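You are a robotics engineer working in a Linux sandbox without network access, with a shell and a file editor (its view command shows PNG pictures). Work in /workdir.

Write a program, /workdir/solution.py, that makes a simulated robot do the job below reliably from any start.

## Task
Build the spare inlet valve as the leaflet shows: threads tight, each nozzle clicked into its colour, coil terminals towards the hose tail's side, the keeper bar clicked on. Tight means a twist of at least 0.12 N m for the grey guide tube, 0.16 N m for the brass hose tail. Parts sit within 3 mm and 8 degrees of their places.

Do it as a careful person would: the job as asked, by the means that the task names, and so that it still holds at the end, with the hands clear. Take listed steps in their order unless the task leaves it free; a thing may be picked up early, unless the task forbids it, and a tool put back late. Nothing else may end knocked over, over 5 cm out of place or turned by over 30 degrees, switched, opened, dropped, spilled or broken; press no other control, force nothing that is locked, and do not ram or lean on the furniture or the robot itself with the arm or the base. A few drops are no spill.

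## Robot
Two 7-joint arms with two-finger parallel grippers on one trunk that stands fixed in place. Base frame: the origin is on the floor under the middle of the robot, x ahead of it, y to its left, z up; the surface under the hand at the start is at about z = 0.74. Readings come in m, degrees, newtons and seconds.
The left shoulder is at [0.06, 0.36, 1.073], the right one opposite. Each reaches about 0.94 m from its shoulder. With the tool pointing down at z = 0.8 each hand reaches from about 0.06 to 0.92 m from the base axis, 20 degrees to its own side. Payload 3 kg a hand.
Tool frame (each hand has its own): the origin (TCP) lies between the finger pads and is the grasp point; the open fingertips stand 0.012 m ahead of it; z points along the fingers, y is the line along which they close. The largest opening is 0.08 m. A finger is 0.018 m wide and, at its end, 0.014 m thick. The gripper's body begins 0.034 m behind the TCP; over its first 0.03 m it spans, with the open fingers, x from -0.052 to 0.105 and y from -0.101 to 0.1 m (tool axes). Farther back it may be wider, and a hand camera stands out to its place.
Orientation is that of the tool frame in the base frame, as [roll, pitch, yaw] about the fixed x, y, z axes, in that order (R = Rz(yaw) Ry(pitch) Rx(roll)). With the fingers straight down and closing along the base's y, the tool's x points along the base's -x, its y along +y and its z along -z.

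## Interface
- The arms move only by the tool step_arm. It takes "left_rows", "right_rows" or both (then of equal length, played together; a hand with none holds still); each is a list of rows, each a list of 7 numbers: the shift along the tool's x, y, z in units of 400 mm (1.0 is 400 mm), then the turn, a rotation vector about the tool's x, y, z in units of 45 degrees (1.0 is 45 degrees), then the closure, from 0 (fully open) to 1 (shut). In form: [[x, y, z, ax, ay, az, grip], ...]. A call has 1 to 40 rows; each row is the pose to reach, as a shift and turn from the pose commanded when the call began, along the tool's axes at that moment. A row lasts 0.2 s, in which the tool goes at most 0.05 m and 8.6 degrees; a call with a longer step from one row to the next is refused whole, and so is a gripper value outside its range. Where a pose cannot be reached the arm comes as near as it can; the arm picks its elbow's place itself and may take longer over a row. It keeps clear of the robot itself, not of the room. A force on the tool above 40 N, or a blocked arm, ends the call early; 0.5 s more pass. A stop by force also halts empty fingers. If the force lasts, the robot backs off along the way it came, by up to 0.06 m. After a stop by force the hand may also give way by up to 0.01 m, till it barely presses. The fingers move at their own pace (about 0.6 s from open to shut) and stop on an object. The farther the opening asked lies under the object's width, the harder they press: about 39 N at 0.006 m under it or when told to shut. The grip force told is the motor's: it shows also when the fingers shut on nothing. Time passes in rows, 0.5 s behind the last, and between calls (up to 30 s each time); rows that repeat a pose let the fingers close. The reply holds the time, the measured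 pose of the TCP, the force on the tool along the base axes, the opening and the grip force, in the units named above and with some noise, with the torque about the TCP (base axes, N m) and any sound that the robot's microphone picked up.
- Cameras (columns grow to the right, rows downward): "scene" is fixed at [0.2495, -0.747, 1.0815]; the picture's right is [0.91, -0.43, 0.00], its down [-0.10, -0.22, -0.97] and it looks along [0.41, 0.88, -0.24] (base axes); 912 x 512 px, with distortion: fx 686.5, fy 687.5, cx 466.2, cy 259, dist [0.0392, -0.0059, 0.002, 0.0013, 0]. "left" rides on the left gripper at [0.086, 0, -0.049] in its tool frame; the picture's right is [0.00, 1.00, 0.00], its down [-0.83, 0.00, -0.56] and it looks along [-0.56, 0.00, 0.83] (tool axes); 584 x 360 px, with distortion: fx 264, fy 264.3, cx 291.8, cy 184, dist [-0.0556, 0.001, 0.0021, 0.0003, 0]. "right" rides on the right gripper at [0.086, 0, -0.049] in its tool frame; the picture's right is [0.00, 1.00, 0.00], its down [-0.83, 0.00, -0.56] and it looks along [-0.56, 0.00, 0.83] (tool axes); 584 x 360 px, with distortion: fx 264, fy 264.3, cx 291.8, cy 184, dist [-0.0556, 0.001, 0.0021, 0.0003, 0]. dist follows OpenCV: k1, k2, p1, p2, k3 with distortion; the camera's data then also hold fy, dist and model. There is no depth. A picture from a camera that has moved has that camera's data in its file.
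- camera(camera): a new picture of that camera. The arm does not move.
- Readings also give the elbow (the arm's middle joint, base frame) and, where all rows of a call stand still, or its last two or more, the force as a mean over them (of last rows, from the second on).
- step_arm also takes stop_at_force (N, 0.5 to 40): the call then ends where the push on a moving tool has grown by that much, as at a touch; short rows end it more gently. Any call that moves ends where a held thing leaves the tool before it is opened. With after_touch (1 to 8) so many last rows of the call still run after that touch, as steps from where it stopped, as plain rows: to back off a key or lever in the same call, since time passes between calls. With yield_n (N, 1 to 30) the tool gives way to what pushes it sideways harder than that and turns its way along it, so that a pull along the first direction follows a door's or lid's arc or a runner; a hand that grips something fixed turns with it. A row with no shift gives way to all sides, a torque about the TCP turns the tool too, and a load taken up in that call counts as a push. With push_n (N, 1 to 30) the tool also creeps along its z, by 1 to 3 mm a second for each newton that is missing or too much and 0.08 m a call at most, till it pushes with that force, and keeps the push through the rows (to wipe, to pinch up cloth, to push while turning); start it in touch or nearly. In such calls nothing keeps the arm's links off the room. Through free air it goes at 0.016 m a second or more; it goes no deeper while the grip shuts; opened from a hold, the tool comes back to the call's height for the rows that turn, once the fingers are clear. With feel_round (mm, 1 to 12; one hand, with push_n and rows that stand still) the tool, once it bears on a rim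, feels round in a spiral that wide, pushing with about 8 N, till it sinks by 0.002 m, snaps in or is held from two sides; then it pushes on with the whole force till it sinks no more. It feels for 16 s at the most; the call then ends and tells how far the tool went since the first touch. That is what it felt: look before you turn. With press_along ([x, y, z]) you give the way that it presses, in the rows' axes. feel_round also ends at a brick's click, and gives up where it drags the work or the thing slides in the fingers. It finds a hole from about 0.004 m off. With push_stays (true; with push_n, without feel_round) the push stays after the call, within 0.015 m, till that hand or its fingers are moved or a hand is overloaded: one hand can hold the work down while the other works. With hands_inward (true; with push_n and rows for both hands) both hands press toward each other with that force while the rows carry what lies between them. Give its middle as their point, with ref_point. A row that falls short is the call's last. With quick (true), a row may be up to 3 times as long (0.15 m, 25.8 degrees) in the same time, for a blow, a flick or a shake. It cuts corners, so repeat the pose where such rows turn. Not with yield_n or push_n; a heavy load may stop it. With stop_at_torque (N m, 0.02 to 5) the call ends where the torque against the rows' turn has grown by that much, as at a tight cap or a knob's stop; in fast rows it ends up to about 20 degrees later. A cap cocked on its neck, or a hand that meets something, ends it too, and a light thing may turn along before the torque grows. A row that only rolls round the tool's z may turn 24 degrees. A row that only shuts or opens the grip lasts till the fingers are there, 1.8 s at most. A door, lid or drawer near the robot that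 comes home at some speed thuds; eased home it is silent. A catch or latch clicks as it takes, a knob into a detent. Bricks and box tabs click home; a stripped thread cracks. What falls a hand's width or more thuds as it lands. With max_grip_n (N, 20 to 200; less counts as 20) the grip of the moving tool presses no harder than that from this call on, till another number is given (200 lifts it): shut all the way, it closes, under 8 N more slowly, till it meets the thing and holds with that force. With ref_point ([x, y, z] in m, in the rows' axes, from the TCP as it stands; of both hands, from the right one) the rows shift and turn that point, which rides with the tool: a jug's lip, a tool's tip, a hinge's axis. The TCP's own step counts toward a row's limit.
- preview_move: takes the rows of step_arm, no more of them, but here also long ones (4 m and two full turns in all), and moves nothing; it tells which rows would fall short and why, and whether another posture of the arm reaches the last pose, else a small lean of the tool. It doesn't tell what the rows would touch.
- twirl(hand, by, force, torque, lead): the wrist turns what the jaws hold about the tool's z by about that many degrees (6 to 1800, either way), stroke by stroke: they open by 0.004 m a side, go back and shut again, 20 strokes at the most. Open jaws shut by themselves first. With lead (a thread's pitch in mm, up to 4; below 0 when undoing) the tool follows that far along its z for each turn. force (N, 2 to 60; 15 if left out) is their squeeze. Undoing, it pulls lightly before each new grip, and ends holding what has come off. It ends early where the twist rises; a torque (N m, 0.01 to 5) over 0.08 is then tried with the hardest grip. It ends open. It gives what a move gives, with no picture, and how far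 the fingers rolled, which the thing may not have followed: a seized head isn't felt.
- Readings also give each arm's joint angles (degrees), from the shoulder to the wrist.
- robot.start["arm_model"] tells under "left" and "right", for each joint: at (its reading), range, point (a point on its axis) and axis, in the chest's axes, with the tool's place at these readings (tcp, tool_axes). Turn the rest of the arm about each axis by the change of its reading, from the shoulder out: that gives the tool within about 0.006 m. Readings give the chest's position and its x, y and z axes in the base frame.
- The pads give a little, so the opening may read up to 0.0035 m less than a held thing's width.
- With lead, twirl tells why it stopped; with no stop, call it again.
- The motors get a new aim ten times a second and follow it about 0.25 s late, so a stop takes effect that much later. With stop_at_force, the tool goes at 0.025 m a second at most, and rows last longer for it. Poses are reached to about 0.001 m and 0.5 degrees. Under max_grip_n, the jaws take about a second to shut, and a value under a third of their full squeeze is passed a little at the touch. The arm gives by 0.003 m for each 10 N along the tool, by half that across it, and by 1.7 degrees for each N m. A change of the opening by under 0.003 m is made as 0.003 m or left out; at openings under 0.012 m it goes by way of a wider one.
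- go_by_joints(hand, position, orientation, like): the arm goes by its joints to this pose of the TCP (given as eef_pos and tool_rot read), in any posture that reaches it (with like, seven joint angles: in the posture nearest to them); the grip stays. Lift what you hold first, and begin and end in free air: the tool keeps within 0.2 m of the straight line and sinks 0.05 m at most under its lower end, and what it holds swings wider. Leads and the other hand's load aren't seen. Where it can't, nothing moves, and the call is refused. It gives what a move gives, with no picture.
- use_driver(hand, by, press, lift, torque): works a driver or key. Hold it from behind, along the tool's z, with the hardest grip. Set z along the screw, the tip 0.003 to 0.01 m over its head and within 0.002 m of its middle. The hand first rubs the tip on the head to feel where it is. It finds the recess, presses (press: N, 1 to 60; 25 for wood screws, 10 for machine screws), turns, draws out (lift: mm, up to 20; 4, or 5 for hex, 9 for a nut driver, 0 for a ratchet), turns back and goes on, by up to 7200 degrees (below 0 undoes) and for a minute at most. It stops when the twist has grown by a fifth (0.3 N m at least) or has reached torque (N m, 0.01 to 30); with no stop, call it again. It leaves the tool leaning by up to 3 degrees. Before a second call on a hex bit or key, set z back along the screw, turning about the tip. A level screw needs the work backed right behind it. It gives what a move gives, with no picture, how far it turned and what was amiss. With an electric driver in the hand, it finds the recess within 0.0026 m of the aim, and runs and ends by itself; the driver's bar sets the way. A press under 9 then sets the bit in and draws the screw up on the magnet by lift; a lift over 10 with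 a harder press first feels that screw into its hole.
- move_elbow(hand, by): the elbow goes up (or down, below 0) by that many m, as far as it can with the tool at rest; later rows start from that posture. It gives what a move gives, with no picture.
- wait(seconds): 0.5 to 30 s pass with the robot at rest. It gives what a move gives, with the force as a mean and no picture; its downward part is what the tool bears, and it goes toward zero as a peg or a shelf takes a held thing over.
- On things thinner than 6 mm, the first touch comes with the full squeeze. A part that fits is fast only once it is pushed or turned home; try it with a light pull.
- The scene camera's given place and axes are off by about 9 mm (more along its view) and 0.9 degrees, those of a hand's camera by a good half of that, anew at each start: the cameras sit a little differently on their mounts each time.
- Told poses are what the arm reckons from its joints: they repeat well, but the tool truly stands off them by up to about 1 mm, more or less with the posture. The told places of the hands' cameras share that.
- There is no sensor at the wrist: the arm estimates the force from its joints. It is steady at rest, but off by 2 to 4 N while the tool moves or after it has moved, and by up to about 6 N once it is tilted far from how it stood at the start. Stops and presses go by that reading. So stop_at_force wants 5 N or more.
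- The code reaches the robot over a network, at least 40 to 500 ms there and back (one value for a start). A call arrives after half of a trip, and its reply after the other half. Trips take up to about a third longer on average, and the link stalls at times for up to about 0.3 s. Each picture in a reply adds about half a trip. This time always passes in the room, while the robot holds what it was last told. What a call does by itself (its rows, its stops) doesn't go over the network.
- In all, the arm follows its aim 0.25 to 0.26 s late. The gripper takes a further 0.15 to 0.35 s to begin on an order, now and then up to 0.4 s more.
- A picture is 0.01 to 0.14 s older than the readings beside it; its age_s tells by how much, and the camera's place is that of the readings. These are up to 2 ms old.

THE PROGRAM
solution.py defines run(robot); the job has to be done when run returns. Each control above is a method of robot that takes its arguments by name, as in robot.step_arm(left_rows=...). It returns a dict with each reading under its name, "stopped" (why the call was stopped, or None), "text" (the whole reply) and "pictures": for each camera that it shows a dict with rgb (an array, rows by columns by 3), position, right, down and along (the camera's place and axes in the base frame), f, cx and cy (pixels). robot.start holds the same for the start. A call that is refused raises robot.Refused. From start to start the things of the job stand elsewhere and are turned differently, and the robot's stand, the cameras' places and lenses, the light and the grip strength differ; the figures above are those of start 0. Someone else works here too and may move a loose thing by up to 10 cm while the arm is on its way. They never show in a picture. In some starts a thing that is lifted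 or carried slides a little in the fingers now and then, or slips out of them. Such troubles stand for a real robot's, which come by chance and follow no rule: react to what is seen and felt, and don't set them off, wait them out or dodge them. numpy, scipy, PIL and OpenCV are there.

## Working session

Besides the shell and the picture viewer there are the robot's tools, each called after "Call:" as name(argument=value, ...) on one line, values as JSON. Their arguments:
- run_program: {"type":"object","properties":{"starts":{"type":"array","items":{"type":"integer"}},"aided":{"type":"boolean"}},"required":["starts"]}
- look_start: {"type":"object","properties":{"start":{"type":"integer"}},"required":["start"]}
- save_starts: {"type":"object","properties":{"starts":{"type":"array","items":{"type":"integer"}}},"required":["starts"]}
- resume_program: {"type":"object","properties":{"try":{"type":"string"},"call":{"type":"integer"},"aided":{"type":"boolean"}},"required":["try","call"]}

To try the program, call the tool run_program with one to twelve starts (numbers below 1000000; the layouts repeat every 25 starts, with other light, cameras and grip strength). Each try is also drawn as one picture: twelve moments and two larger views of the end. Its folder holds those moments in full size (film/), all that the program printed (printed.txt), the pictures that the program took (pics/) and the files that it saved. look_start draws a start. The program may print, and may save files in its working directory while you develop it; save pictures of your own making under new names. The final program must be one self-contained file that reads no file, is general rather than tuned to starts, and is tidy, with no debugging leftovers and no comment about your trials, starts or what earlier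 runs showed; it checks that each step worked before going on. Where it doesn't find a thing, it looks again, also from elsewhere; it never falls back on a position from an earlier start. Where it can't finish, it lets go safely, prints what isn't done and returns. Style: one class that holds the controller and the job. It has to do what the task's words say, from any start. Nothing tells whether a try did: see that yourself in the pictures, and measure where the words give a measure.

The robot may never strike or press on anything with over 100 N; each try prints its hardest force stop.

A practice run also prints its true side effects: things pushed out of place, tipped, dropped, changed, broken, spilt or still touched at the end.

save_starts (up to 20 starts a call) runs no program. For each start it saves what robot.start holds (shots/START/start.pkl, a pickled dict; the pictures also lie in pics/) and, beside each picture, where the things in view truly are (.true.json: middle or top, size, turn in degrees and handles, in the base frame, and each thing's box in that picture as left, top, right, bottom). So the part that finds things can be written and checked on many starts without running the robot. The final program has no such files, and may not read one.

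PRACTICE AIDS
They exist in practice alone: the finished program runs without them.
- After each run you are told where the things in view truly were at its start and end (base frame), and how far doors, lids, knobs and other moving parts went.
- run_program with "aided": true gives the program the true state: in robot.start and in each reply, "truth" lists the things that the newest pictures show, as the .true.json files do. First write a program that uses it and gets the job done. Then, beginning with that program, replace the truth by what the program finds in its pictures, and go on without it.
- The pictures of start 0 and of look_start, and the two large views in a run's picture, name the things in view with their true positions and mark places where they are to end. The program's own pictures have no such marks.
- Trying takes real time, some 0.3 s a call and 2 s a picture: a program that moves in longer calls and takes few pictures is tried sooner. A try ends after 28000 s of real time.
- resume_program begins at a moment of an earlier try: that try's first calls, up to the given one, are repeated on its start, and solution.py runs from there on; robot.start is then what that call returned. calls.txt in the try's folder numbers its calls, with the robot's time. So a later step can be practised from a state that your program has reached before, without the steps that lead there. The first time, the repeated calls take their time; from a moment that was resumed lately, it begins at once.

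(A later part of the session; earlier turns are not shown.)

```bash
cd /workdir; sed -n 1,400p dev/p3.py
```

```text
# ---------------------------------------------------------------- the job

def seats_of(kinds, x, ys, entry, rest, home):
    """Places in the valve, with the heights of a part's foot: clear above it, first resting, and home."""
    return [Record(kind=kind, x=x, y=y, entry=entry, rest=rest, home=home, done=False, checked=False, faults=0)
            for kind, y in zip(kinds, ys)]


def station(hand, x, y, z, yaw):
    """A pose with the tool down, given for the left hand and mirrored for the right."""
    return shift(x, SIDE[hand] * y, z) @ turn(Z, SIDE[hand] * yaw) @ DOWN


TIGHT = {TAIL.name: 0.16, TUBE.name: 0.12}
CLICKING = [kind.name for kind in (*NOZZLES, BAR)]
PEEKS = [shift(0, 40, -50), shift(0, -40, -50), shift(0, 40, -95)]
RETREAT = 70
PATIENCE = 3
SURVEY = [(520, 220, 990, 0), (720, 260, 970, 0), (660, 400, 970, -90), (660, 130, 950, -90)]
SEARCHES = [[(770, 330, 920, 0), (800, 230, 920, 70), (620, 300, 920, 50), (690, 100, 920, 20), (520, 90, 920, -20)],
            [(790, 450, 900, -60), (560, 450, 900, -50), (500, 330, 900, 30), (580, 220, 900, -130),
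             (770, 170, 900, -70), (610, 60, 890, -45), (680, 200, 890, -100)]]


class ValveBuilder:
    """Controls both arms and their cameras, and builds the valve."""

    def __init__(self, robot):
        self.robot, self.reading = robot, robot.start
        self.aim = {hand: self.tool(hand) for hand in SIDE}
        self.opening = {hand: self.width(hand) for hand in SIDE}
        self.held, self.clicked = dict.fromkeys(SIDE), False
        self.cameras = {}
        for hand in SIDE:
            told = inv(self.tool(hand)) @ camera_pose(robot.start["pictures"][hand])
            self.cameras[hand] = Record(told=told, mount=told.copy(), white=None)
        self.board = self.body = self.leaflet = None
        self.parts, self.steps, self.misses = [], [], []

    # ------------------------------------------------------------ arms

    def tool(self, hand):
        pose = shift(*1000 * np.asarray(self.reading[hand + "_eef_pos"]))
        pose[:3, :3] = Rotation.from_euler("xyz", self.reading[hand + "_tool_rot"], degrees=True).as_matrix()
        return pose

    def width(self, hand):
        return 1000 * self.reading[hand + "_gripper_width"]

    def push(self, hand):
        return norm(self.reading[hand + "_contact_force"])

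    def play(self, paths, **options):
        """Runs each hand through its list of up to 40 poses. Returns why that stopped early, or None."""
        count, rows = max(map(len, paths.values())), {}
        for hand, path in paths.items():
            steps = [offset(np.eye(4), inv(self.aim[hand]) @ pose) for pose in (path + path[-1:] * count)[:count]]
            closure = float(np.clip(1 - self.opening[hand] / 80, 0, 1))
            rows[hand + "_rows"] = [[*step[:3] / 400, *step[3:] / 45, closure] for step in steps]
        self.reading = self.robot.step_arm(**rows, **options)
        self.clicked |= any(sound in str(self.reading.get("heard")) for sound in ("snap", "click"))
        for hand, path in paths.items():
            miss, free = offset(path[-1], self.tool(hand)), self.push(hand) < 6
            if self.reading["stopped"] or "push_n" in options or free and norm(miss) > 2.5:
                self.aim[hand] = self.tool(hand)
            else:
                self.aim[hand] = nudged(path[-1], 0.3 * miss * free)
        for hand, hold in self.held.items():
            if hold and (self.width(hand) < 2.5 or not hold.rough and abs(self.width(hand) - hold.width) > 3):
                raise RuntimeError(f"the {hold.part.kind.name} slipped in the {hand} hand")
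        return self.reading["stopped"]

    def follow(self, hand, poses):
        """Goes through the poses in free air."""
        while poses:
            leg, poses = poses[:40], poses[40:]
            stopped = self.play({hand: leg})
            if not stopped and norm(offset(self.tool(hand), leg[-1])) > 2.5:
                stopped = self.play({hand: glide(hand, self.aim[hand], leg[-1], 10)[:40]})
            if stopped or norm(offset(self.tool(hand), leg[-1])) > 8:
                raise RuntimeError(f"the {hand} hand did not get where it was sent ({stopped or 'out of reach'})")
            poses = poses and glide(hand, self.aim[hand], poses[0], 40) + poses[1:]

    def move(self, hand, goal, pace=20):
        self.follow(hand, glide(hand, self.aim[hand], goal, pace) + [goal])

    def feel(self, hand, goal, force=6, pace=2):
        """Goes straight to the goal, or till it touches something. Returns how far short it stopped."""
        pace = max(pace, norm(goal[:3, 3] - self.aim[hand][:3, 3]) / 39)
        self.play({hand: glide(hand, self.aim[hand], goal, pace)}, stop_at_force=force)
        return norm(goal[:3, 3] - self.tool(hand)[:3, 3])

    def grip(self, hand, opening):
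        self.opening[hand] = opening
        if self.play({hand: [self.aim[hand]]}):
            self.play({hand: [self.aim[hand]]})

    def clutter(self, but=None):
        """Points on all that is known on the table and not in a hand."""
        gone = [id(but)] + [id(hold.part) for hold in self.held.values() if hold]
        return np.vstack([carry(self.board, FIXED_SKIN), carry(self.body, BODY_SKIN), carry(self.leaflet, LEAFLET_SKIN)]
                         + [carry(part.pose, part.kind.skin) for part in self.parts if id(part) not in gone])

    def heights(self, margin):
        return relief(np.vstack([self.clutter(), carry(self.board, BOARD_SKIN)]), margin)

    def travel(self, hand, goal):
        """Goes over the things on the table to a pose. A part is carried low and slowly, so that it can't fall far."""
        hold, start = self.held[hand], self.aim[hand]
        skin = gripper_skin(max(self.opening[hand], self.width(hand)))
        if hold:
            skin = np.vstack([skin, carry(inv(hold.grasp), hold.part.kind.skin[::3])], dtype=np.float32)
            heights, pace = self.heights(6) + 4, 14
        else:
            heights, pace = np.maximum(self.heights(14), self.board[2, 3] + 70), 40
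        way = thinned(course(hand, start, goal, heights, skin, self.board, hug=bool(hold)), pace)
        self.follow(hand, glide(hand, start, way[0], pace) + way + glide(hand, way[-1], goal, min(pace / 2, 11)) + [goal])

    def twisted(self, hand):
        """How far the arm's two rolling joints have strayed from the posture with the elbow up."""
        return abs(np.array(self.reading[hand + "_joint angles"])[[2, 4]]).max()

    def park(self, hand):
        """Takes an empty hand out of the way, with its elbow up."""
        goal = station(hand, 480, 470, 960, 0)
        if self.twisted(hand) > 100:
            self.feel(hand, shift(z=max(960 - self.aim[hand][2, 3], 0)) @ self.aim[hand], force=20, pace=10)
        elif norm(offset(self.aim[hand], goal)) > 10:
            self.travel(hand, goal)
        if self.twisted(hand) > 30 and self.aim[hand][2, 3] > 890:
            self.reading = self.robot.go_by_joints(hand=hand, position=list(goal[:3, 3] / 1000),
                                                   orientation=[180, 0, 180], like=[-15, -10, 0, 148, 0, 42, -15])
            self.aim[hand] = self.tool(hand)

    # ------------------------------------------------------------ seeing

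    def look(self, hand):
        picture, camera, tool = self.robot.camera(camera=hand)["pictures"][hand], self.cameras[hand], self.tool(hand)
        tool[:3, :3] = camera_pose(picture)[:3, :3] @ camera.told[:3, :3].T
        rgb, lens = straightened(picture)
        if camera.white is None:
            camera.white = table_colour(rgb)
        return Record(hand=hand, tool=tool, mount=camera.mount, lens=lens, rgb=rgb, opening=self.width(hand),
                      smooth=cv2.GaussianBlur(rgb, (0, 0), 0.5), bits=colour_bits(rgb, camera.white), white=camera.white)

    def things(self, but=None):
        """The shape and pose of everything known on the table."""
        fixed = [(BODY, self.body), (LEAFLET, self.leaflet)] + [([solid], self.board) for solid in FIXTURES]
        return fixed + [(part.kind.shape, part.pose) for part in self.parts if part is not but]

    def obstacles(self, point, but):
        """Points on everything that a gripper near the point could touch."""
        points = self.clutter(but)
        reach = norm(points[:, :2] - point[:2], axis=1)
        return points[(reach < 70) | ((reach < 200) & (points[:, 2] > point[2] - 25))]

    def sweep(self):
        """Wide pictures of the table from both hands."""
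        views, aside = [], 20 * np.sin(len(self.misses) * np.array([1, 2, 0, 3]))
        self.opening = dict.fromkeys(SIDE, 80)
        for place in SURVEY:
            goals = {hand: station(hand, *place + aside) for hand in SIDE}
            if self.play({hand: glide(hand, self.aim[hand], goal, 45) + [goal] * 2 for hand, goal in goals.items()}):
                raise RuntimeError("the arms were stopped while looking round")
            views += [self.look(hand) for hand in SIDE]
        return views

    def tour(self, hand, tools):
        """Pictures from one hand at some poses, each moved where needed to be within reach and clear of things."""
        self.park(OTHER[hand])
        self.opening[hand], views = 80, []
        for tool in tools:
            while np.isinf(strain(hand, tool)) and tool[0, 3] > 500:
                tool = shift(-8, 8 * np.sign(SIDE[hand] * SHOULDER[1] - tool[1, 3])) @ tool
            self.travel(hand, shift(z=max(lifts(self.heights(14), [tool], gripper_skin(80))[0], 0)) @ tool)
            views.append(self.look(hand))
        return views

    def valve_views(self, hand):
        return self.tour(hand, [self.body @ station(hand, x, y, 129, yaw)
                                for x, y, yaw in ((-25, 0, -80), (-45, -20, 0), (-25, -20, 60))])

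    def survey(self):
        """Finds the valve, calibrates both cameras on it and finds the parts."""
        for camera in self.cameras.values():
            camera.mount[:] = camera.told
        views = self.sweep()
        board = rough_board(views, 751)
        if board is None:
            raise RuntimeError("the work board was not found")
        boards = {hand: calibrate_on_mat([view for view in views if view.hand == hand], board) for hand in SIDE}
        self.board = self.body = boards["left"]
        self.leaflet = find_leaflet(views, self.board)
        if self.leaflet is None:
            self.leaflet = self.board @ shift(125, 0, -11) @ turn(Y, LEAFLET_LEAN)
        for hand in ("right", "left"):
            wide = [view for view in views if view.hand == hand][-1]
            views += self.valve_views(hand)
            boards[hand], support = calibrate_on_body([wide] + views[-3:], boards[hand])
            if DBG: print("body", hand, boards[hand][:3, 3], support)
        if norm(offset(boards["left"], boards["right"])) > 3:
            raise RuntimeError("the two cameras disagree on the valve body's place")
        self.board = self.body = nudged(boards["left"], offset(boards["left"], boards["right"]) / 2)
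        self.steps = [seats_of([STRAINER], INLET_X, [0], 46, 22, 22), seats_of([TAIL], INLET_X, [0], 60, 29, 23.3),
                      seats_of([PLUNGER] * 4, 0, ROW, 46, 28, 28), seats_of([TUBE] * 4, 0, ROW, 66, 28.5, 24.3),
                      seats_of(port_nozzles(views, self.body), PORT_X, ROW, 45, 31, 25.5),
                      seats_of([COIL] * 4, 0, ROW, 91, 39.3, 39.3), seats_of([BAR], 0, [0], 91, 71, 69.5)]
        self.take_stock(views)

    def missing(self):
        """The names of the parts that the valve needs and that have not been found."""
        needed = Counter(seat.kind.name for step in self.steps for seat in step)
        return list(needed - Counter(part.kind.name for part in self.parts))

    def take_stock(self, views):
        """Finds the loose parts in the pictures, and looks from more places while one is missing."""
        for places in [[]] + SEARCHES:
            for hand in SIDE if places else []:
                views = views + self.tour(hand, [station(hand, *place) for place in places])
            self.parts = [part for part in self.parts if part.seat]
            self.parts += find_parts(views, self.things(), self.board)
            if DBG: print("missing", self.missing())
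            if not self.missing():
                break
        for seat in itertools.chain(*self.steps):
            home = self.seat_poses(seat)[0]
            for part in self.parts:
                if (part.kind is seat.kind and not part.seat and tilt_of(part.pose) < 15
                        and norm(offset(home, part.pose)[:3] * [1, 1, 0.5]) < 4
                        and not any(other.seat is seat for other in self.parts)):
                    part.seat, part.pose = seat, home if part.kind.name in TIGHT else part.pose

    def viewpoint(self, hand, part, hover):
        """A pose from which the camera sees the part from another side than it does from the hover pose."""
        middle, mount = middle_of(part.kind, part.pose), self.cameras[hand].mount
        points, things, best = self.obstacles(middle, part), self.things(part), (np.inf, hover @ shift(0, 40, -40))
        for lean, spin, gap in itertools.product((0, 15, 30), SPINS, (100, 62)):
            tool = shift(*middle) @ leaning(hand, middle, lean) @ spin @ DOWN @ shift(z=-gap)
            eyes = [(pose @ mount)[:3, 3] for pose in (tool, hover)]
            cost = strain(hand, tool) + lean / 10 + (max(45 - angle(eyes[0] - middle, eyes[1] - middle), 0) / 10) ** 2
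            cost += abs(posture(hand, tool)[2] - posture(hand, hover)[2]) / 60 + abs(gap - 62) / 20
            if part.kind is COIL:
                cost += min(abs(bearing(-carry(inv(part.pose), eye))) / 20 for eye in eyes) ** 2
            if cost < best[0]:
                cost += crowding(shift(z=-15) @ tool, self.opening[hand], points, self.board)
                best = min(best, (cost + 8 * hidden_share(part, things, eyes[0]), tool), key=lambda option: option[0])
        return best[1]

    def inspect(self, hand, part, hover):
        """Measures a loose part's pose from close by. Returns False for a coil whose label could not be read."""
        views, kind, middle = [], part.kind, middle_of(part.kind, part.pose)
        for tool in (self.viewpoint(hand, part, hover), hover):
            self.travel(hand, tool)
            views.append(self.look(hand))
        things = self.things(part)
        found = identify([kind], middle, [window(view, things, middle, kind.colour) for view in views],
                         things, self.board, [part.pose])
        if found is None:
            raise RuntimeError(f"the {kind.name} is not where it was")
        vote = sum(label_vote(view, found.pose) for view in views) if kind is COIL else 1
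        if DBG: print("inspect", found.share, found.support, offset(part.pose, found.pose), vote)
        part.pose = found.pose @ COIL_OVER if vote < -0.1 else found.pose
        return vote != 0

    def measure_body(self):
        """Measures the body anew, since it has play in its cradle. Returns the pictures taken."""
        hand = min(SIDE, key=lambda hand: norm(self.aim[hand][:2, 3] - self.body[:2, 3]))
        views = self.valve_views(hand)
        sights, doubt = sights_of(views, self.things()[1:]), [3, 3, 0.01, 1e-3, 1e-3, 2]
        body, support = max((refine(BODY, self.body, sights, doubt, (*wide, 2.5, 2, 1.5, 1.5, 1.5))
                             for wide in ((), (9, 7, 6, 5, 4, 3))), key=lambda fit: fit[1])
        if DBG: print("review body", offset(self.body, body)[[0, 1, 5]], support)
        if support < 0.28:
            raise RuntimeError("the valve body has left its place")
        for part in self.parts:
            if part.seat:
                part.pose = body @ inv(self.body) @ part.pose
        self.body = body
        return views

    def review(self, seats):
        """Looks at the parts in these seats. One that is off its place is set right, one that is gone is sought."""
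        views = self.measure_body()
        for part in [part for part in self.parts if any(part.seat is seat for seat in seats)]:
            kind, seat, sights = part.kind, part.seat, sights_of(views, self.things(part))
            shape = [solid for solid in kind.shape if seat.home + solid.high[2] > 36]
            pose, support = max((refine(shape, start, sights, [1, 1, 2, 3, 3, 8 if kind is COIL else 1],
                                        (4, 3, 2.5, 2, 1.5, 1.5)) for start in spun(kind, part.pose)),
                                key=lambda fit: fit[1])
            share, miss = share_shown(kind.shape, part.pose, kind.colour, sights), offset(part.pose, pose)
            if DBG: print(kind.name[:4], miss, share, support, [round(float(label_vote(view, pose)), 2) for view in views if kind is COIL])
            if share < 0.2 or share < 0.6 and support < 0.3:
                seat.done, part.seat = False, None
            elif kind.name not in CLICKING and (norm(miss[:3]) > 2.8 or abs(miss[5]) > 6):
                seat.faults += 1
                seat.done = seat.faults > PATIENCE
                part.pose = part.pose if seat.done or kind.name in TIGHT else pose
            seat.checked = seat.done
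        if gone := [seat for seat in seats if not any(part.seat is seat for part in self.parts)]:
            raise RuntimeError(f"a {gone[0].kind.name} is not in its seat")

    # ------------------------------------------------------------ planning

    def try_grasp(self, hand, part, grasp, points, rough):
        """A hold on a part near the grasp, with the best opening and clear of the ground, or None."""
        width, middle, _ = bite(part.kind, grasp)
        if not 0 < width < 62 or abs(middle) > 0.6 and not rough:
            return None
        best = Record(cost=np.inf)
        for slack, drag, price in [(10, 0, 0), (5, 0, 2)] + [(26, 8, 1), (26, -8, 1)] * (part.kind is BAR):
            tool = part.pose @ grasp @ shift(y=middle + drag)
            short = max(0.6 - headroom(carry(tool, corners_of(fingers(width + slack))), self.board), 0) / -tool[2, 2]
            if short < 9 and price < best.cost:
                cost = price + (short / 4) ** 2 + crowding(tool @ shift(z=-short), width + slack, points, self.board)
                if cost < best.cost:
                    best = Record(hand=hand, part=part, grasp=grasp @ shift(0, middle, -short), width=width,
                                  slack=slack, drag=drag, rough=rough, cost=cost, giver=None)
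        if np.isfinite(best.cost):
            final, _, length = bite(part.kind, best.grasp)
            if final > width - 0.7 and length > 1.5 and fits_part(part.kind, best.grasp, width):
                best.cost += max(5 - length, 0) / 2
                return best
        return None

    def picks(self, part, rough=False):
        """The holds on a loose part, cheapest first: by its top if it stands, else by its foot, or any rough one."""
        kind, tilt, middle = part.kind, tilt_of(part.pose), middle_of(part.kind, part.pose)
        first = turn(Z, bearing(part.pose[2, :3]) if tilt > 5 and (tilt > 45 or kind is not COIL) else 0)
        points, holds = self.obstacles(middle, part), []
        for hand in SIDE:
            if rough:
                poses, costs = rough_grasps(part)
            elif tilt < 45:
                poses, costs = grasps([kind.top], LEANS, SPINS[[6, 18]] if kind is BAR else first @ SPINS)
                costs += slant(poses) / 8
            else:
                poses, costs = grasps(kind.foot, LEANS + tilt, first @ FINE_SPINS)
            tools = part.pose @ poses
            costs += np.where(slant(tools) < 38, slant(tools) / 12, np.inf) + 6 * abs(tools[:, 2, 1])
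            costs += strain(hand, tools) + abs(posture(hand, tools)[2] - posture(hand, self.aim[hand])[2]) / 100
            costs += norm(self.aim[hand][:3, 3] - middle) / 250
            for miss in self.misses:
                alike = np.exp(-norm(tools[:, :3, :3] - miss[:3, :3], axis=(1, 2)) ** 2 / 0.2)
                costs += (norm(tools[:, :3, 3] - miss[:3, 3], axis=1) < 15) * (2 + 8 * alike)
            least, ranks = np.inf, np.linspace(0, 1, 9000, endpoint=False) ** 2 * np.isfinite(costs).sum()
            for k in np.argsort(costs)[np.unique(np.int32(ranks))]:
                if costs[k] >= least + (10 if tilt < 45 and not rough else 1.5):
                    break
                if hold := self.try_grasp(hand, part, poses[k], points, rough):
                    hold.cost += costs[k]
                    least = min(least, hold.cost)
                    holds.append(hold)
        return sorted(holds, key=lambda hold: hold.cost)

    def setting(self, hold, poses, points):
        """The cost of the best of some poses in which to let go of a held part, and that pose."""
        tools = np.array(poses) @ hold.grasp
        costs = strain(hold.hand, tools) + abs(posture(hold.hand, tools)[2] - 45) / 200
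        best = np.inf, None
        for k in np.argsort(costs):
            if costs[k] < best[0]:
                cost = costs[k] + crowding(tools[k], hold.width + 7, points, self.board)
                best = (cost, poses[k]) if cost < best[0] else best
        return best

    def seat_poses(self, seat):
        return [self.body @ shift(seat.x, seat.y, seat.home) @ turn(Z, degrees) for degrees in seat.kind.turns]

    def spare_poses(self, part, upright):
        """Poses on the freest spot of the mat that both hands reach: upright, or lying with the top away."""
        spots = carry(self.board, [(x, y, 0) for x in range(-135, 80, 10) for y in range(-270, 280, 10)])
        points = self.clutter(part)
        free = KDTree(points[points[:, 2] > self.board[2, 3] + 1, :2]).query(spots[:, :2])[0]
        reach = np.hypot(spots[:, 0] - SHOULDER[0], abs(spots[:, 1]) + SHOULDER[1])
        spot = spots[np.argmax(np.minimum(free, 55) - np.maximum(reach - 760, 0) - reach / 100)]
        if upright:
            return list(shift(*spot) @ SPINS)
        lying = turn(Z, -bearing(part.pose[:3, 2])) @ shift(*-middle_of(part.kind, part.pose)) @ part.pose
        lying = shift(z=1 - lowest(part.kind.shape, lying)) @ lying
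        return [shift(*spot) @ turn(Z, yaw) @ lying for yaw in range(-60, 61, 15)]

    def best_route(self, holds, poses, price, seat=None):
        """The cheapest of some holds on a part, together with one of the poses to set it in."""
        best = Record(cost=np.inf)
        points = self.obstacles(poses[0][:3, 3], holds[0].part) if holds else None
        for hold in holds:
            if price + hold.cost < best.cost:
                cost, pose = self.setting(hold, poses, points)
                if price + hold.cost + cost < best.cost:
                    best = Record(cost=price + hold.cost + cost, hold=hold, pose=pose, seat=seat)
        return best

    def takes(self, pick):
        """The holds by which the other hand can take a part over by its top, cheapest first."""
        kind, hand, holds = pick.part.kind, OTHER[pick.hand], []
        giver = carry(pick.grasp, np.vstack([skin_of(fingers(pick.width + 4)), HAND_SKIN]))
        first = turn(Z, bearing(pick.grasp[:3, 1]) + 90)
        for grasp in grasps([kind.top], LEANS[:-2], first @ SPINS[np.r_[-6:7]])[0]:
```

```bash
cd /workdir; sed -n 401,800p dev/p3.py
```

```text
            width, middle, _ = bite(kind, grasp)
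            if (abs(middle) < 0.6 and gap_to(giver, HAND, grasp) > 6 and fits_part(kind, grasp, width)
                    and gap_to(giver, fingers(width + 10), grasp) > 1.9):
                meeting = shift(self.board[0, 3] - 90, 0, self.board[2, 3] + 70)
                meeting = meeting @ meeting_attitude(pick.hand, pick.grasp, grasp)
                cost = (pick.cost + strain(pick.hand, meeting @ pick.grasp) + strain(hand, meeting @ grasp)
                        + slant(grasp) / 8 + angle(grasp[:3, 1], -pick.grasp[:3, 1]) / 30)
                holds.append(Record(hand=hand, part=pick.part, grasp=grasp, width=width, slack=10, drag=0,
                                    rough=False, cost=cost, giver=pick))
        return sorted(holds, key=lambda hold: hold.cost)

    def meeting(self, take):
        """The pose for a part, low and well within the table, in which one hand passes it to the other."""
        pick = take.giver
        giving = [pick.grasp @ shift(z=-back) for back in (0, RETREAT / 2, RETREAT)]
        taking = [take.grasp @ pose for pose in [np.eye(4), shift(z=-28), *PEEKS]]
        skin = np.vstack([take.part.kind.skin[::3]] + [carry(tool, gripper_skin(pick.width + 8)) for tool in giving]
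                         + [carry(tool, gripper_skin(take.width + 20)) for tool in taking], dtype=np.float32)[::2]
        attitude = meeting_attitude(pick.hand, pick.grasp, take.grasp)
        poses = np.array([self.board @ shift(x, y) @ turn(X, tip) @ attitude for x in range(-120, 81, 20)
                          for y in range(-210, 211, 30) for tip in (-15, 0, 15)])
        poses[:, 2, 3] += lifts(self.heights(12), poses, skin)
        costs = risk(self.board, poses[:, :3, 3]) + norm(poses[:, :3, 3] - self.aim[pick.hand][:3, 3], axis=1) / 20
        for hand, tools in ((pick.hand, giving), (take.hand, taking)):
            costs += 10 * sum(strain(hand, poses @ tool) for tool in tools)
        return poses[costs.argmin()]

    def route(self, part, seat):
        """The best hold on a part with the pose to bring it to: its seat, or else a better place. Or None."""
        upright = tilt_of(part.pose) < 45
        holds = self.picks(part)
        if not upright:
            holds = sorted((hold for pick in holds[:4] for hold in self.takes(pick)), key=lambda hold: hold.cost)
        routes = []
        if seat and (upright or part.kind is not COIL):
            routes.append(self.best_route(holds, self.seat_poses(seat), 0, seat))
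        if part.kind not in NOZZLES and part.kind is not BAR:
            routes.append(self.best_route(holds, self.spare_poses(part, True), 12 + 20 * part.moves if upright else 6))
        if min((route.cost for route in routes), default=np.inf) > 16:
            routes.append(self.best_route(self.picks(part, rough=True), self.spare_poses(part, upright),
                                          12 + 20 * part.moves))
        return min(routes, key=lambda route: route.cost)

    # ------------------------------------------------------------ handling

    def close_on(self, hold):
        self.grip(hold.hand, 0)
        width = self.width(hold.hand)
        if not max(3, 0 if hold.rough else hold.width - 4) < width < hold.width + 2.5:
            raise RuntimeError(f"the {hold.hand} hand missed the {hold.part.kind.name}")
        self.held[hold.hand], hold.width = hold, width

    def let_go(self, hand):
        self.held[hand] = None
        self.grip(hand, min(self.width(hand) + 8, 80))

    def reach_for(self, hold, pose):
        """Goes from near by to a grasp on a part in a pose, and closes the fingers."""
        goal = pose @ hold.grasp @ shift(y=hold.drag)
        self.opening[hold.hand] = hold.width + hold.slack
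        self.move(hold.hand, goal @ shift(z=-28), pace=15)
        if all(self.feel(hold.hand, goal, force=8, pace=4) > 2.5 for _ in range(2)):
            raise RuntimeError(f"the {hold.hand} hand met something on its way to the {hold.part.kind.name}")
        self.close_on(hold)

    def hand_over(self, take):
        pick, kind = take.giver, take.part.kind
        self.travel(pick.hand, self.meeting(take) @ pick.grasp)
        pose = self.tool(pick.hand) @ inv(pick.grasp)
        self.opening[take.hand] = take.width + take.slack + 10
        self.travel(take.hand, pose @ take.grasp @ PEEKS[2])
        views = []
        for peek in PEEKS[:2]:
            self.move(take.hand, pose @ take.grasp @ peek, pace=30)
            views.append(self.look(take.hand))
        jaws = fingers(self.width(pick.hand)), self.tool(pick.hand)
        found, share = locate(kind, pose, views, [jaws], [range(-6, 7, 3), range(-3, 10, 3), range(-30, 31, 10)],
                              [2, 1, 2, 4, 8, 4], jaws[1])
        if DBG: print("handover", pose[:3, 3], offset(inv(jaws[1]) @ pose, inv(jaws[1]) @ found), share, locate.support)
        if share < 0.35:
            raise RuntimeError(f"the {kind.name} was not seen in the {pick.hand} hand")
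        pick.grasp = inv(found) @ jaws[1]
        if angle(found[:3, 2], pose[:3, 2]) > 20:
            raise RuntimeError(f"the {kind.name} has swung in the {pick.hand} hand")
        self.reach_for(take, found)
        self.let_go(pick.hand)
        self.move(pick.hand, self.aim[pick.hand] @ shift(z=-RETREAT), pace=18)
        self.park(pick.hand)

    def set_down(self, hand, pose):
        hold = self.held[hand]
        self.travel(hand, shift(z=12) @ pose @ hold.grasp)
        self.feel(hand, shift(z=-5) @ pose @ hold.grasp)
        self.let_go(hand)
        hold.part.pose = pose
        hold.part.moves += 1

    def foot(self, hand):
        """How high the held part's foot is in the valve."""
        return (inv(self.body) @ self.tool(hand) @ inv(self.held[hand].grasp))[2, 3]

    def touch(self, hand, seat):
        """Lowers the held part till it bears on something. Returns how far above its first rest in the seat that is."""
        self.feel(hand, shift(z=seat.home - 6 - self.foot(hand)) @ self.aim[hand])
        return self.foot(hand) - seat.rest

    def enter(self, hand, seat):
        """Lowers the held part into its seat, feeling for that if it bears on a rim. Returns whether it went in."""
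        levels, down = [self.touch(hand, seat)], list(self.tool(hand)[:3, :3].T @ -Z)
        while levels[-1] > 2.2 and len(levels) < 4 and (len(levels) == 1 or levels[-2] - levels[-1] > 2):
            self.play({hand: [self.aim[hand]] * 3}, push_n=8, feel_round=4, press_along=down)
            levels.append(self.touch(hand, seat))
        if DBG: print("foot", np.array(levels))
        return seat.home - seat.rest - 4.5 < levels[-1] < (12 if levels[0] - levels[-1] > 3.5 else 4.5)

    def press(self, hand, seat):
        """Presses down harder and harder, holding the line, till the catch is heard or the part goes no deeper."""
        spot = self.tool(hand)[:3, 3]
        for _ in range(16):
            if self.clicked or self.push(hand) > 29 or self.foot(hand) < seat.home - 6:
                break
            if self.play({hand: [shift(*0.7 * (spot - self.tool(hand)[:3, 3])[:2], -1.5) @ self.aim[hand]]}):
                break
        self.play({hand: glide(hand, self.aim[hand], self.tool(hand), 4)})
        if DBG: print("click", self.clicked, self.foot(hand) - seat.home)

    def click(self, hand, seat, pose):
        """Presses the held part home. One that was felt into its seat may lean, so it is brought back in line."""
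        for share in (0.5, 1):
            aside = offset(self.tool(hand), pose @ self.held[hand].grasp)[:2]
            if norm(aside) > 1.2:
                self.feel(hand, shift(*share * aside) @ self.aim[hand], force=10)
            self.press(hand, seat)
            if self.clicked:
                return True
        return False

    def caught(self, hand):
        """Whether the valve comes along with a light pull on the held part."""
        hold, start, before = self.held[hand], self.tool(hand), self.look(hand)
        self.feel(hand, shift(z=6) @ start, force=18)
        after, pull = self.look(hand), self.tool(hand)[2, 3] - start[2, 3]
        self.feel(hand, start, force=10)
        points = np.vstack([carry(self.body, BODY_SKIN)] + [
            carry(part.pose, part.kind.skin) for part in self.parts if part.seat and part is not hold.part])
        points = points[norm(points[:, :2] - start[:2, 3], axis=1) < 70]
        screens = sights_of([before], [(hold.part.kind.shape, start @ inv(hold.grasp)), *self.things(hold.part)])[0][1]
        rise = rise_of(points[in_sight(before, points, screens)], before, after)
        if DBG: print("caught", pull, rise)
        return pull < 3 or rise > 0.4 * pull

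    def seat_held(self, hand, seat, pose):
        """Brings the held part home from above its seat and lets go. If that fails, it is drawn out again."""
        part, self.clicked = self.held[hand].part, False
        try:
            home = self.enter(hand, seat)
            if home and part.kind.name in CLICKING:
                home = self.click(hand, seat, pose)
            if DBG and home and self.pulls: self.caught(hand)
            home = home or self.caught(hand)
        except RuntimeError:
            self.let_go(hand)
            raise
        if not home:
            part.seat = None
            self.move(hand, shift(z=seat.entry + 8 - self.foot(hand)) @ self.aim[hand], pace=5)
            raise RuntimeError(f"the {part.kind.name} did not go into its seat")
        part.pose, part.seat, seat.done = pose, seat, part.kind.name not in TIGHT
        if part.kind.name in CLICKING and not self.clicked:
            seat.faults += 1
            part.pose, seat.done = shift(z=3) @ pose, seat.faults > PATIENCE
            self.misses += [part.pose @ turn(Z, degrees) @ self.held[hand].grasp for degrees in (-15, 15, 165, 195)]
        self.let_go(hand)

    def reseat(self, part):
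        """Grips a part that is in its seat but not home, sets it straight and brings it home."""
        pose = min(self.seat_poses(part.seat), key=lambda pose: norm(offset(pose, part.pose)))
        holds = [hold for hold in self.picks(part) if not hold.drag]
        if not holds:
            raise RuntimeError(f"the {part.kind.name} cannot be reached in its seat")
        hold, hand = holds[0], holds[0].hand
        self.park(OTHER[hand])
        self.opening[hand] = hold.width + hold.slack
        self.travel(hand, part.pose @ hold.grasp @ shift(z=-40))
        self.reach_for(hold, part.pose)
        self.feel(hand, shift(z=part.pose[2, 3] - pose[2, 3]) @ pose @ hold.grasp, force=12)
        self.seat_held(hand, part.seat, pose)

    def strokes(self, hand, part):
        """The first grasp and the angle of the best strokes by which the hand can turn a part clockwise."""
        points, best = self.obstacles(part.pose[:3, 3], part), Record(cost=np.inf)
        for pitch in LEANS[:-2]:
            poses, costs = grasps([part.kind.top], [pitch], SPINS[::-1])
            width = bite(part.kind, poses[0])[0]
            costs += strain(hand, part.pose @ poses)
            costs += [np.isfinite(cost) and crowding(part.pose @ pose, width + 9, points, self.board)
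                      for cost, pose in zip(costs, poses)]
            for start, count in itertools.product(range(24), range(4, 13)):
                cost = costs[np.arange(start, start + count + 1) % 24].mean() + abs(pitch) / 5 + 30 / count
                if cost < best.cost:
                    best = Record(cost=cost, hand=hand, grasp=poses[start], width=width, angle=15 * count)
        return best

    def roll(self, hand, grasp, spins, opening):
        """Sets the fingers to an opening, then turns the hand clockwise about the axis of the part in the grasp."""
        self.opening[hand] = opening
        axis = self.aim[hand] @ (DOWN if slant(grasp) < 1 else inv(grasp))
        if stopped := self.play({hand: [axis @ turn(Z, -spin) @ inv(axis) @ self.aim[hand] for spin in spins]}):
            raise RuntimeError(f"the {hand} hand was stopped while screwing ({stopped})")

    def twist(self, hand, run):
        """Turns the part a little farther, and returns the twist that the wrist is rid of as the fingers open."""
        self.roll(hand, run.grasp, [0, 5, 8, 10, 11, 12], 0)
        loaded = self.reading[hand + "_torque"][2]
        self.grip(hand, run.width + 9)
        return loaded - self.reading[hand + "_torque"][2]

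    def screw(self, part):
        """Runs a part down its thread, stroke by stroke, until it twice takes the twist that counts as tight."""
        run = min((self.strokes(hand, part) for hand in SIDE),
                  key=lambda run: run.cost + norm(self.aim[run.hand][:3, 3] - part.pose[:3, 3]) / 200)
        if np.isinf(run.cost):
            raise RuntimeError(f"there is no room to turn the {part.kind.name}")
        hand, depth, proofs = run.hand, part.seat.rest - part.seat.home, 0
        if DBG: print("strokes", hand, run.angle, slant(run.grasp))
        self.park(OTHER[hand])
        self.opening[hand] = run.width + 9
        self.travel(hand, shift(z=depth) @ part.pose @ run.grasp)
        spins = np.linspace(0, run.angle, int(run.angle / (23 if slant(run.grasp) < 1 else 8)) + 2)
        for turned in range(run.angle, 2600, run.angle):
            self.roll(hand, run.grasp, spins, 0)
            if abs(self.width(hand) - run.width) > 4.5:
                part.seat = None
                raise RuntimeError(f"the {part.kind.name} is not in its seat")
            self.roll(hand, run.grasp, -spins, run.width + 9)
            left = depth - turned / 215
            start = shift(z=max(left, 0)) @ part.pose @ run.grasp
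            self.move(hand, start, pace=10)
            if left < 0:
                twists = [self.twist(hand, run) for _ in range(3)]
                if DBG: print("twist", turned, np.array(twists))
                proofs += sum(twist >= TIGHT[part.kind.name] for twist in twists)
                if proofs >= 2:
                    part.seat.done = True
                    return
                self.move(hand, start, pace=10)
        raise RuntimeError(f"the {part.kind.name} does not get tight")

    def choose(self, seats):
        """The route of the loose part that is easiest to fit next, and its seat."""
        options = [(part, seat) for seat in seats for part in self.parts if not part.seat and part.kind is seat.kind
                   and (seat is seats[0] or part.kind in NOZZLES)]
        if not options:
            raise RuntimeError(f"no {seats[0].kind.name} was found")
        best, goal = Record(cost=np.inf), None
        for part, seat in sorted(options, key=lambda option: tilt_of(option[0].pose) > 45):
            route = self.route(part, seat)
            if route.cost < best.cost:
                best, goal = route, seat
            if best.cost < 8:
                break
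        if goal is None:
            raise RuntimeError(f"the {options[0][0].kind.name} cannot be reached")
        return best, goal

    def transfer(self, route, seat):
        """Looks at a route's part from close by, plans anew, and moves it into the seat or to a better place."""
        pick = route.hold.giver or route.hold
        part, hover = pick.part, pick.part.pose @ pick.grasp @ shift(0, pick.drag, -40)
        self.misses.append(part.pose @ pick.grasp)
        self.park(OTHER[pick.hand])
        if self.twisted(pick.hand) > 42:
            self.park(pick.hand)
        self.opening[pick.hand] = min(pick.width + 24, 80)
        if not self.inspect(pick.hand, part, hover):
            self.inspect(pick.hand, part, hover)
        self.misses.pop()
        route = self.route(part, seat)
        if np.isinf(route.cost):
            raise RuntimeError(f"the {part.kind.name} cannot be reached")
        pick = route.hold.giver or route.hold
        if DBG: print("route", part.kind.name, part.pose[:3, 3], tilt_of(part.pose), route.cost, pick.hand, "rough" * pick.rough, "handover" * bool(route.hold.giver), "seat" * bool(route.seat))
        self.park(OTHER[pick.hand])
        self.misses.append(part.pose @ pick.grasp)
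        hover = part.pose @ pick.grasp @ shift(0, pick.drag, -40)
        if norm(offset(self.aim[pick.hand], hover)) > 15:
            self.opening[pick.hand] = pick.width + pick.slack
            self.travel(pick.hand, hover)
        self.reach_for(pick, part.pose)
        if route.hold.giver:
            self.hand_over(route.hold)
        self.misses.pop()
        hand = route.hold.hand
        if route.seat:
            self.travel(hand, shift(z=seat.entry - seat.home) @ route.pose @ route.hold.grasp)
            self.seat_held(hand, seat, route.pose)
        else:
            self.set_down(hand, route.pose)

    def advance(self, seats):
        """Does the next thing towards filling the seats."""
        if not any(part.seat is seat for part in self.parts for seat in seats):
            self.transfer(*self.choose(seats))
        for part in self.parts:
            if part.seat and not part.seat.done:
                if part.kind.name in TIGHT:
                    self.screw(part)
                else:
                    self.reseat(part)

    def make_room(self):
        """Fetches the parts from behind the valve that a hand reaches only by leaning over it, while it is low."""
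        for part in self.parts:
            middle = middle_of(part.kind, part.pose)
            x, y, _ = carry(inv(self.body), middle)
            if (not part.seat and part.kind is not STRAINER and part.kind is not TAIL and x > 60 and abs(y) < 130
                    and all(np.isinf(strain(hand, shift(*middle) @ DOWN)) for hand in SIDE)):
                route = self.route(part, None)
                if np.isfinite(route.cost):
                    self.transfer(route, None)

    def clear_hands(self):
        """Takes both hands out of the way. A part that is still held is put down on the mat first."""
        for hand, hold in self.held.items():
            if hold and (self.width(hand) < 2.5 or self.held[OTHER[hand]] and not hold.giver):
                self.held[hand] = None
            elif hold:
                hold.rough = True
        for hand in sorted(SIDE, key=lambda hand: bool(self.held[hand])):
            if hold := self.held[hand]:
                poses = self.spare_poses(hold.part, bool(hold.giver) or tilt_of(hold.part.pose) < 45)
                pose = self.setting(hold, poses, self.obstacles(poses[0][:3, 3], hold.part))[1]
                try:
                    self.set_down(hand, poses[0] if pose is None else pose)
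                except RuntimeError:
                    self.held[hand] = None
                    self.feel(hand, shift(z=-100) @ self.aim[hand])
                    self.let_go(hand)
            elif self.opening[hand] == 0:
                self.let_go(hand)
            if self.aim[hand][2, 3] < 900:
                self.feel(hand, self.aim[hand] @ shift(z=-35), force=20, pace=5)
            if self.leaflet is not None:
                self.park(hand)

    def assemble(self):
        """Takes the leaflet's steps in their order, and looks at each before the next."""
        self.make_room()
        for step in self.steps:
            for _ in range(24):
                if seats := [seat for seat in step if not seat.done]:
                    self.advance(seats)
                elif not all(seat.checked for seat in step):
                    self.review(step)
            if not all(seat.checked for seat in step):
                raise RuntimeError(f"a {step[0].kind.name} could not be brought to its seat")

    def build(self):
        """Does the job. After a mishap it clears the hands, looks at everything again and goes on."""
        for attempt in range(16):
            try:
                if attempt:
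                    self.clear_hands()
                if not self.steps:
                    self.survey()
                elif attempt:
                    self.measure_body()
                    self.take_stock(self.sweep())
                self.assemble()
                break
            except (RuntimeError, ValueError, cv2.error, self.robot.Refused) as mishap:
                print(f"Mishap: {mishap}.")
                if DBG: self.mishap()
        with contextlib.suppress(RuntimeError, self.robot.Refused):
            self.clear_hands()
        left = Counter(seat.kind.name for step in self.steps for seat in step if not seat.checked or seat.faults > PATIENCE)
        print(f"Not done: {dict(left) or 'all of it'}." if left or not self.steps else "The valve is built.")


def run(robot):
    ValveBuilder(robot).build()
```

```bash
cd /workdir; cat dev/wrap.py dev/build.py dev/ed.py dev/s.sh dev/lm.sh dev/rec.py; cat solution.py
```

```text
"dev wrapper: logs calls, records replies, pickles states. cfg.json: {state: path, stop: n transfers, until: step index}"
import sys, os, json, pickle, time, builtins, traceback, io, shutil
sys.path.insert(0,'/workdir/dev')
import numpy as np, cv2
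cv2.setNumThreads(1)
np.set_printoptions(precision=2,suppress=True,linewidth=200)
def load_sol(path='/workdir/dev/sol.py'):
    import types
    S=types.ModuleType('sol'); sys.modules['sol']=S
    exec(compile(open(path).read(),path,'exec'),S.__dict__); return S
def consts(S):
    c={k.name:k for k in S.KINDS}; c.update({'s'+k.name:k.shape for k in S.KINDS}); c.update(BODY=S.BODY,LEAFLET=S.LEAFLET); return c
def dump(S,obj,path):
    ids={id(v):k for k,v in consts(S).items()}
    with open(path,'wb') as f:
        p=pickle.Pickler(f); p.persistent_id=lambda o: ids.get(id(o)); p.dump(obj)
def undump(S,path):
    u=pickle.Unpickler(open(path,'rb')); u.persistent_load=consts(S).__getitem__; return u.load()
SK=('robot','advance','survey','mishap','make_room')
class Halt(BaseException): pass
SKIP=('stops so far','stopped in','left_','right_','chest','t:','left joints','right joints')
class Proxy:
    def __init__(s,robot,n,log):
        s.robot,s.start,s.n,s.log,s.Refused=robot,robot.start,n,log,robot.Refused; s.truth=robot.start.get('truth'); s.t=0
        os.makedirs('rec',exist_ok=True); pickle.dump(dict(robot.start),open('rec/start.pkl','wb'))
    def __getattr__(s,name):
        def call(**kw):
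            who='>'.join([f.name for f in traceback.extract_stack() if f.filename.endswith('sol.py') and f.name not in('play','build','advance','run','<listcomp>')][-3:])
            try: r=getattr(s.robot,name)(**kw)
            except Exception as e:
                s.log(f'REFUSED {name} {who} {e}'); raise
            s.n+=1; s.truth=r.get('truth') or s.truth; s.t=r.get('t',s.t)
            pickle.dump((name,kw,dict(r)),open(f'rec/{s.n}.pkl','wb'))
            if name=='camera': s.log(f'#{s.n} {who} cam {kw["camera"]}'); return r
            hs=[h for h in('left','right') if h+'_rows' in kw or kw.get('hand')==h]
            o={k:v for k,v in kw.items() if not k.endswith('_rows') and k not in('hand','press_along')}
            f=lambda v,m=1,d=1:','.join(f'{x*m:.{d}f}' for x in v)
            t=f'#{s.n} t{r["t"]:.0f} {who}'+''.join(f' {h[0].upper()}[{len(kw.get(h+"_rows",[]))}] {f(r[h+"_eef_pos"],1000)} F{f(r[h+"_contact_force"],1,0)} Tz{r[h+"_torque"][2]:.2f} w{r[h+"_gripper_width"]*1000:.1f}/{r[h+"_finger_force"]:.0f}' for h in hs)
            ex=[l for l in r['text'].split('\n') if l and not l.startswith(SKIP)]
            s.log(t+(f' {o}' if o else '')+(f' STOP {r["stopped"]}' if r['stopped'] else '')+(f' {ex}' if ex else ''))
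            return r
        return call
def run(robot):
    cfg=json.load(open('/workdir/dev/cfg.json'))
    open('sol.py','w').write(''.join(open(f'/workdir/dev/p{k}.py').read() for k in (1,2,3)))
    S=load_sol(os.path.abspath('sol.py')); S.DBG=1
    fh=open('log.txt','w')
    def log(*a):
        builtins.print(*[round(float(x),2) if isinstance(x,(float,np.floating)) else x for x in a],file=fh,flush=True)
    S.print=log
    st=undump(S,cfg['state']) if cfg.get('state') and robot.start['t']>0 else None
    px=Proxy(robot,st['n'] if st else 0,log)
    if st:
        b=S.ValveBuilder.__new__(S.ValveBuilder); vars(b).update(st['vars']); b.robot=px
        if cfg.get('patch'): exec(cfg['patch'],dict(S=S,b=b,np=np))
    else: b=S.ValveBuilder(px)
    b.pulls=any(os.getcwd().endswith(f'start{k}') for k in cfg.get('pulls',[])); b.clicked=False
    adv=b.advance; count=[0]; t0=time.time()
    def advance(*a,**k):
        dump(S,dict(n=px.n,vars={k:v for k,v in vars(b).items() if k not in SK}),f'rec/state{px.n}.pkl')
        if count[0]>=cfg.get('stop',999) or a[0][0].kind.name==cfg.get('until'): raise Halt
        count[0]+=1; log(f'=== advance {a[0][0].kind.name} state{px.n} real {time.time()-t0:.0f} cpu {time.process_time():.0f}')
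        return adv(*a,**k)
    b.advance=advance; nm=[0]; mr=b.make_room
    def make_room():
        dump(S,dict(n=px.n,vars={k:v for k,v in vars(b).items() if k not in SK}),f'rec/state{px.n}.pkl'); log(f'=== room state{px.n}'); mr()
    b.make_room=make_room
    def mishap():
        nm[0]+=1; dump(S,dict(n=px.n,vars={k:v for k,v in vars(b).items() if k not in SK}),f'rec/state{px.n}.pkl'); log(f'MISHAP at {px.n}', '' if sys.exc_info()[0] is RuntimeError else traceback.format_exc().replace('\n',' ')[-300:])
        if nm[0]>=cfg.get('mishaps',5): raise Halt
    b.mishap=mishap
    if cfg.get('order') and not st:
        sv=b.survey
        def survey(): sv(); b.steps=[b.steps[k] for k in cfg['order']]
        b.survey=survey
    try:
        if cfg.get('probe'): exec(open(cfg['probe']).read(),dict(S=S,b=b,np=np,log=log,print=log,px=px))
        else: b.build()
    except Halt: log('halt')
    except Exception: log(traceback.format_exc()); print(traceback.format_exc()[-300:])
    log('end',px.n,px.t,time.time()-t0); import resource; print('mishaps',nm[0],'done',sum(s.done for q in b.steps for s in q),'real',round(time.time()-t0),'MB',resource.getrusage(0).ru_maxrss//1024)
open('/workdir/dev/sol.py','w').write(''.join(open(f'/workdir/dev/p{k}.py').read() for k in (1,2,3)))
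def sub(f,a,b):
    f='/workdir/dev/'+f; s=open(f).read(); assert s.count(a)==1,(f,a,s.count(a)); open(f,'w').write(s.replace(a,b))
def between(f,a,b,new):
    f='/workdir/dev/'+f; s=open(f).read(); assert s.count(a)==1,(f,a,s.count(a)); i=s.index(a); j=s.index(b,i+len(a)); open(f,'w').write(s[:i]+new+s[j:])
#!/bin/bash
# s.sh RUN [from] [to] [width]: compact log lines
f=/workdir/runs/$1/log.txt
if [ -n "$2" ]; then sed -n "/^#$2 /,/^#$3 /p" $f; else cat $f; fi | sed -E "s/STOP stopped in row ([0-9]+) \((left|right) hand\): the force on the tool changed[^[]*/r\1 /; s/'stop_at_force': //; s/\['force .*(heard[^']*).*/\1/; s/\['force .*//; s/([a-z_]+>)+([a-z_]+)/\2/; s/ Tz[-0-9.]+//; s/\{'position.*//; s/np.float32//g" | cut -c1-${4:-110}
#!/bin/bash
# lm.sh RUN : only the steps that ended in a mishap or needed a second try
W=400 /workdir/dev/lg.sh $1 | sed -E 's/ \| (loose|twist|strokes) [^|]*//g; s/np.float32//g' | awk '{l[NR]=$0} END{for(i=1;i<=NR;i++) if(l[i]~/^Mis|^end|^The|^Not|Traceback/||l[i+1]~/^Mis/||gsub(/in hand/,"in hand",l[i])>1) print l[i]}' | cut -c1-${C:-520}
import sys,glob,pickle,re,os,time
sys.path.insert(0,'/workdir/dev')
import build, wrap, numpy as np, cv2
S=wrap.load_sol()
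def rdir(run): return glob.glob(f'/workdir/runs/{run}*' if '_' not in run else f'/workdir/runs/{run}')[0]
def rec(run,n): return pickle.load(open(f'{rdir(run)}/rec/{n}.pkl','rb'))[2]
def states(run): return sorted(int(re.search(r'state(\d+)',f)[1]) for f in glob.glob(rdir(run)+'/rec/state*'))
def builder(run,n):
    m=max([s for s in states(run) if s<=n] or states(run)[:1]); st=wrap.undump(S,f'{rdir(run)}/rec/state{m}.pkl')
    b=S.ValveBuilder.__new__(S.ValveBuilder); vars(b).update(st['vars']); return b
def view(run,n,b):
    r=rec(run,n); m=n
    while 't' not in rec(run,m): m-=1
    b.reading=rec(run,m); h=next(iter(r['pictures']))
    b.robot=S.Record(camera=lambda camera:r); v=b.look(h); v.truth=r.get('truth'); return v
def calls(run,pat): return [int(m[1]) for m in re.finditer(r'^#(\d+) .*'+pat,open(rdir(run)+'/log.txt').read(),re.M)]
def draw(v,things,centre=None,half=70,zoom=3):
    im=np.clip(v.rgb*220/v.white.max(),0,255).astype(np.uint8)[...,::-1]; im=cv2.resize(im,None,fx=zoom,fy=zoom,interpolation=cv2.INTER_CUBIC)
    for k,(shape,pose) in enumerate(things):
        e=S.carry(S.inv(pose),S.eye_of(v)[:3,3]); p,_=S.outline(shape,e); p=p[~S.screened(shape,e,p)]
        for x,y in (S.project(v,S.carry(pose,p))+.5)*zoom-.5:
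            if abs(x)+abs(y)<1e5: cv2.circle(im,(int(x),int(y)),1,[(0,0,255),(0,255,0),(0,255,255),(255,0,255)][k%4],-1)
    if centre is not None:
        c=S.project(v,centre)*zoom; im=cv2.getRectSubPix(im,(2*half*zoom,2*half*zoom),tuple(map(float,c)))
    return im
def sheet(ims,cols,name='a'):
    ims=list(ims)
    while len(ims)%cols: ims.append(ims[0]*0)
    cv2.imwrite(f'/workdir/tmp/{name}.png',np.vstack([np.hstack(ims[i:i+cols]) for i in range(0,len(ims),cols)]))
import sys; sys.path.insert(0,'/workdir/dev')
from wrap import run
```

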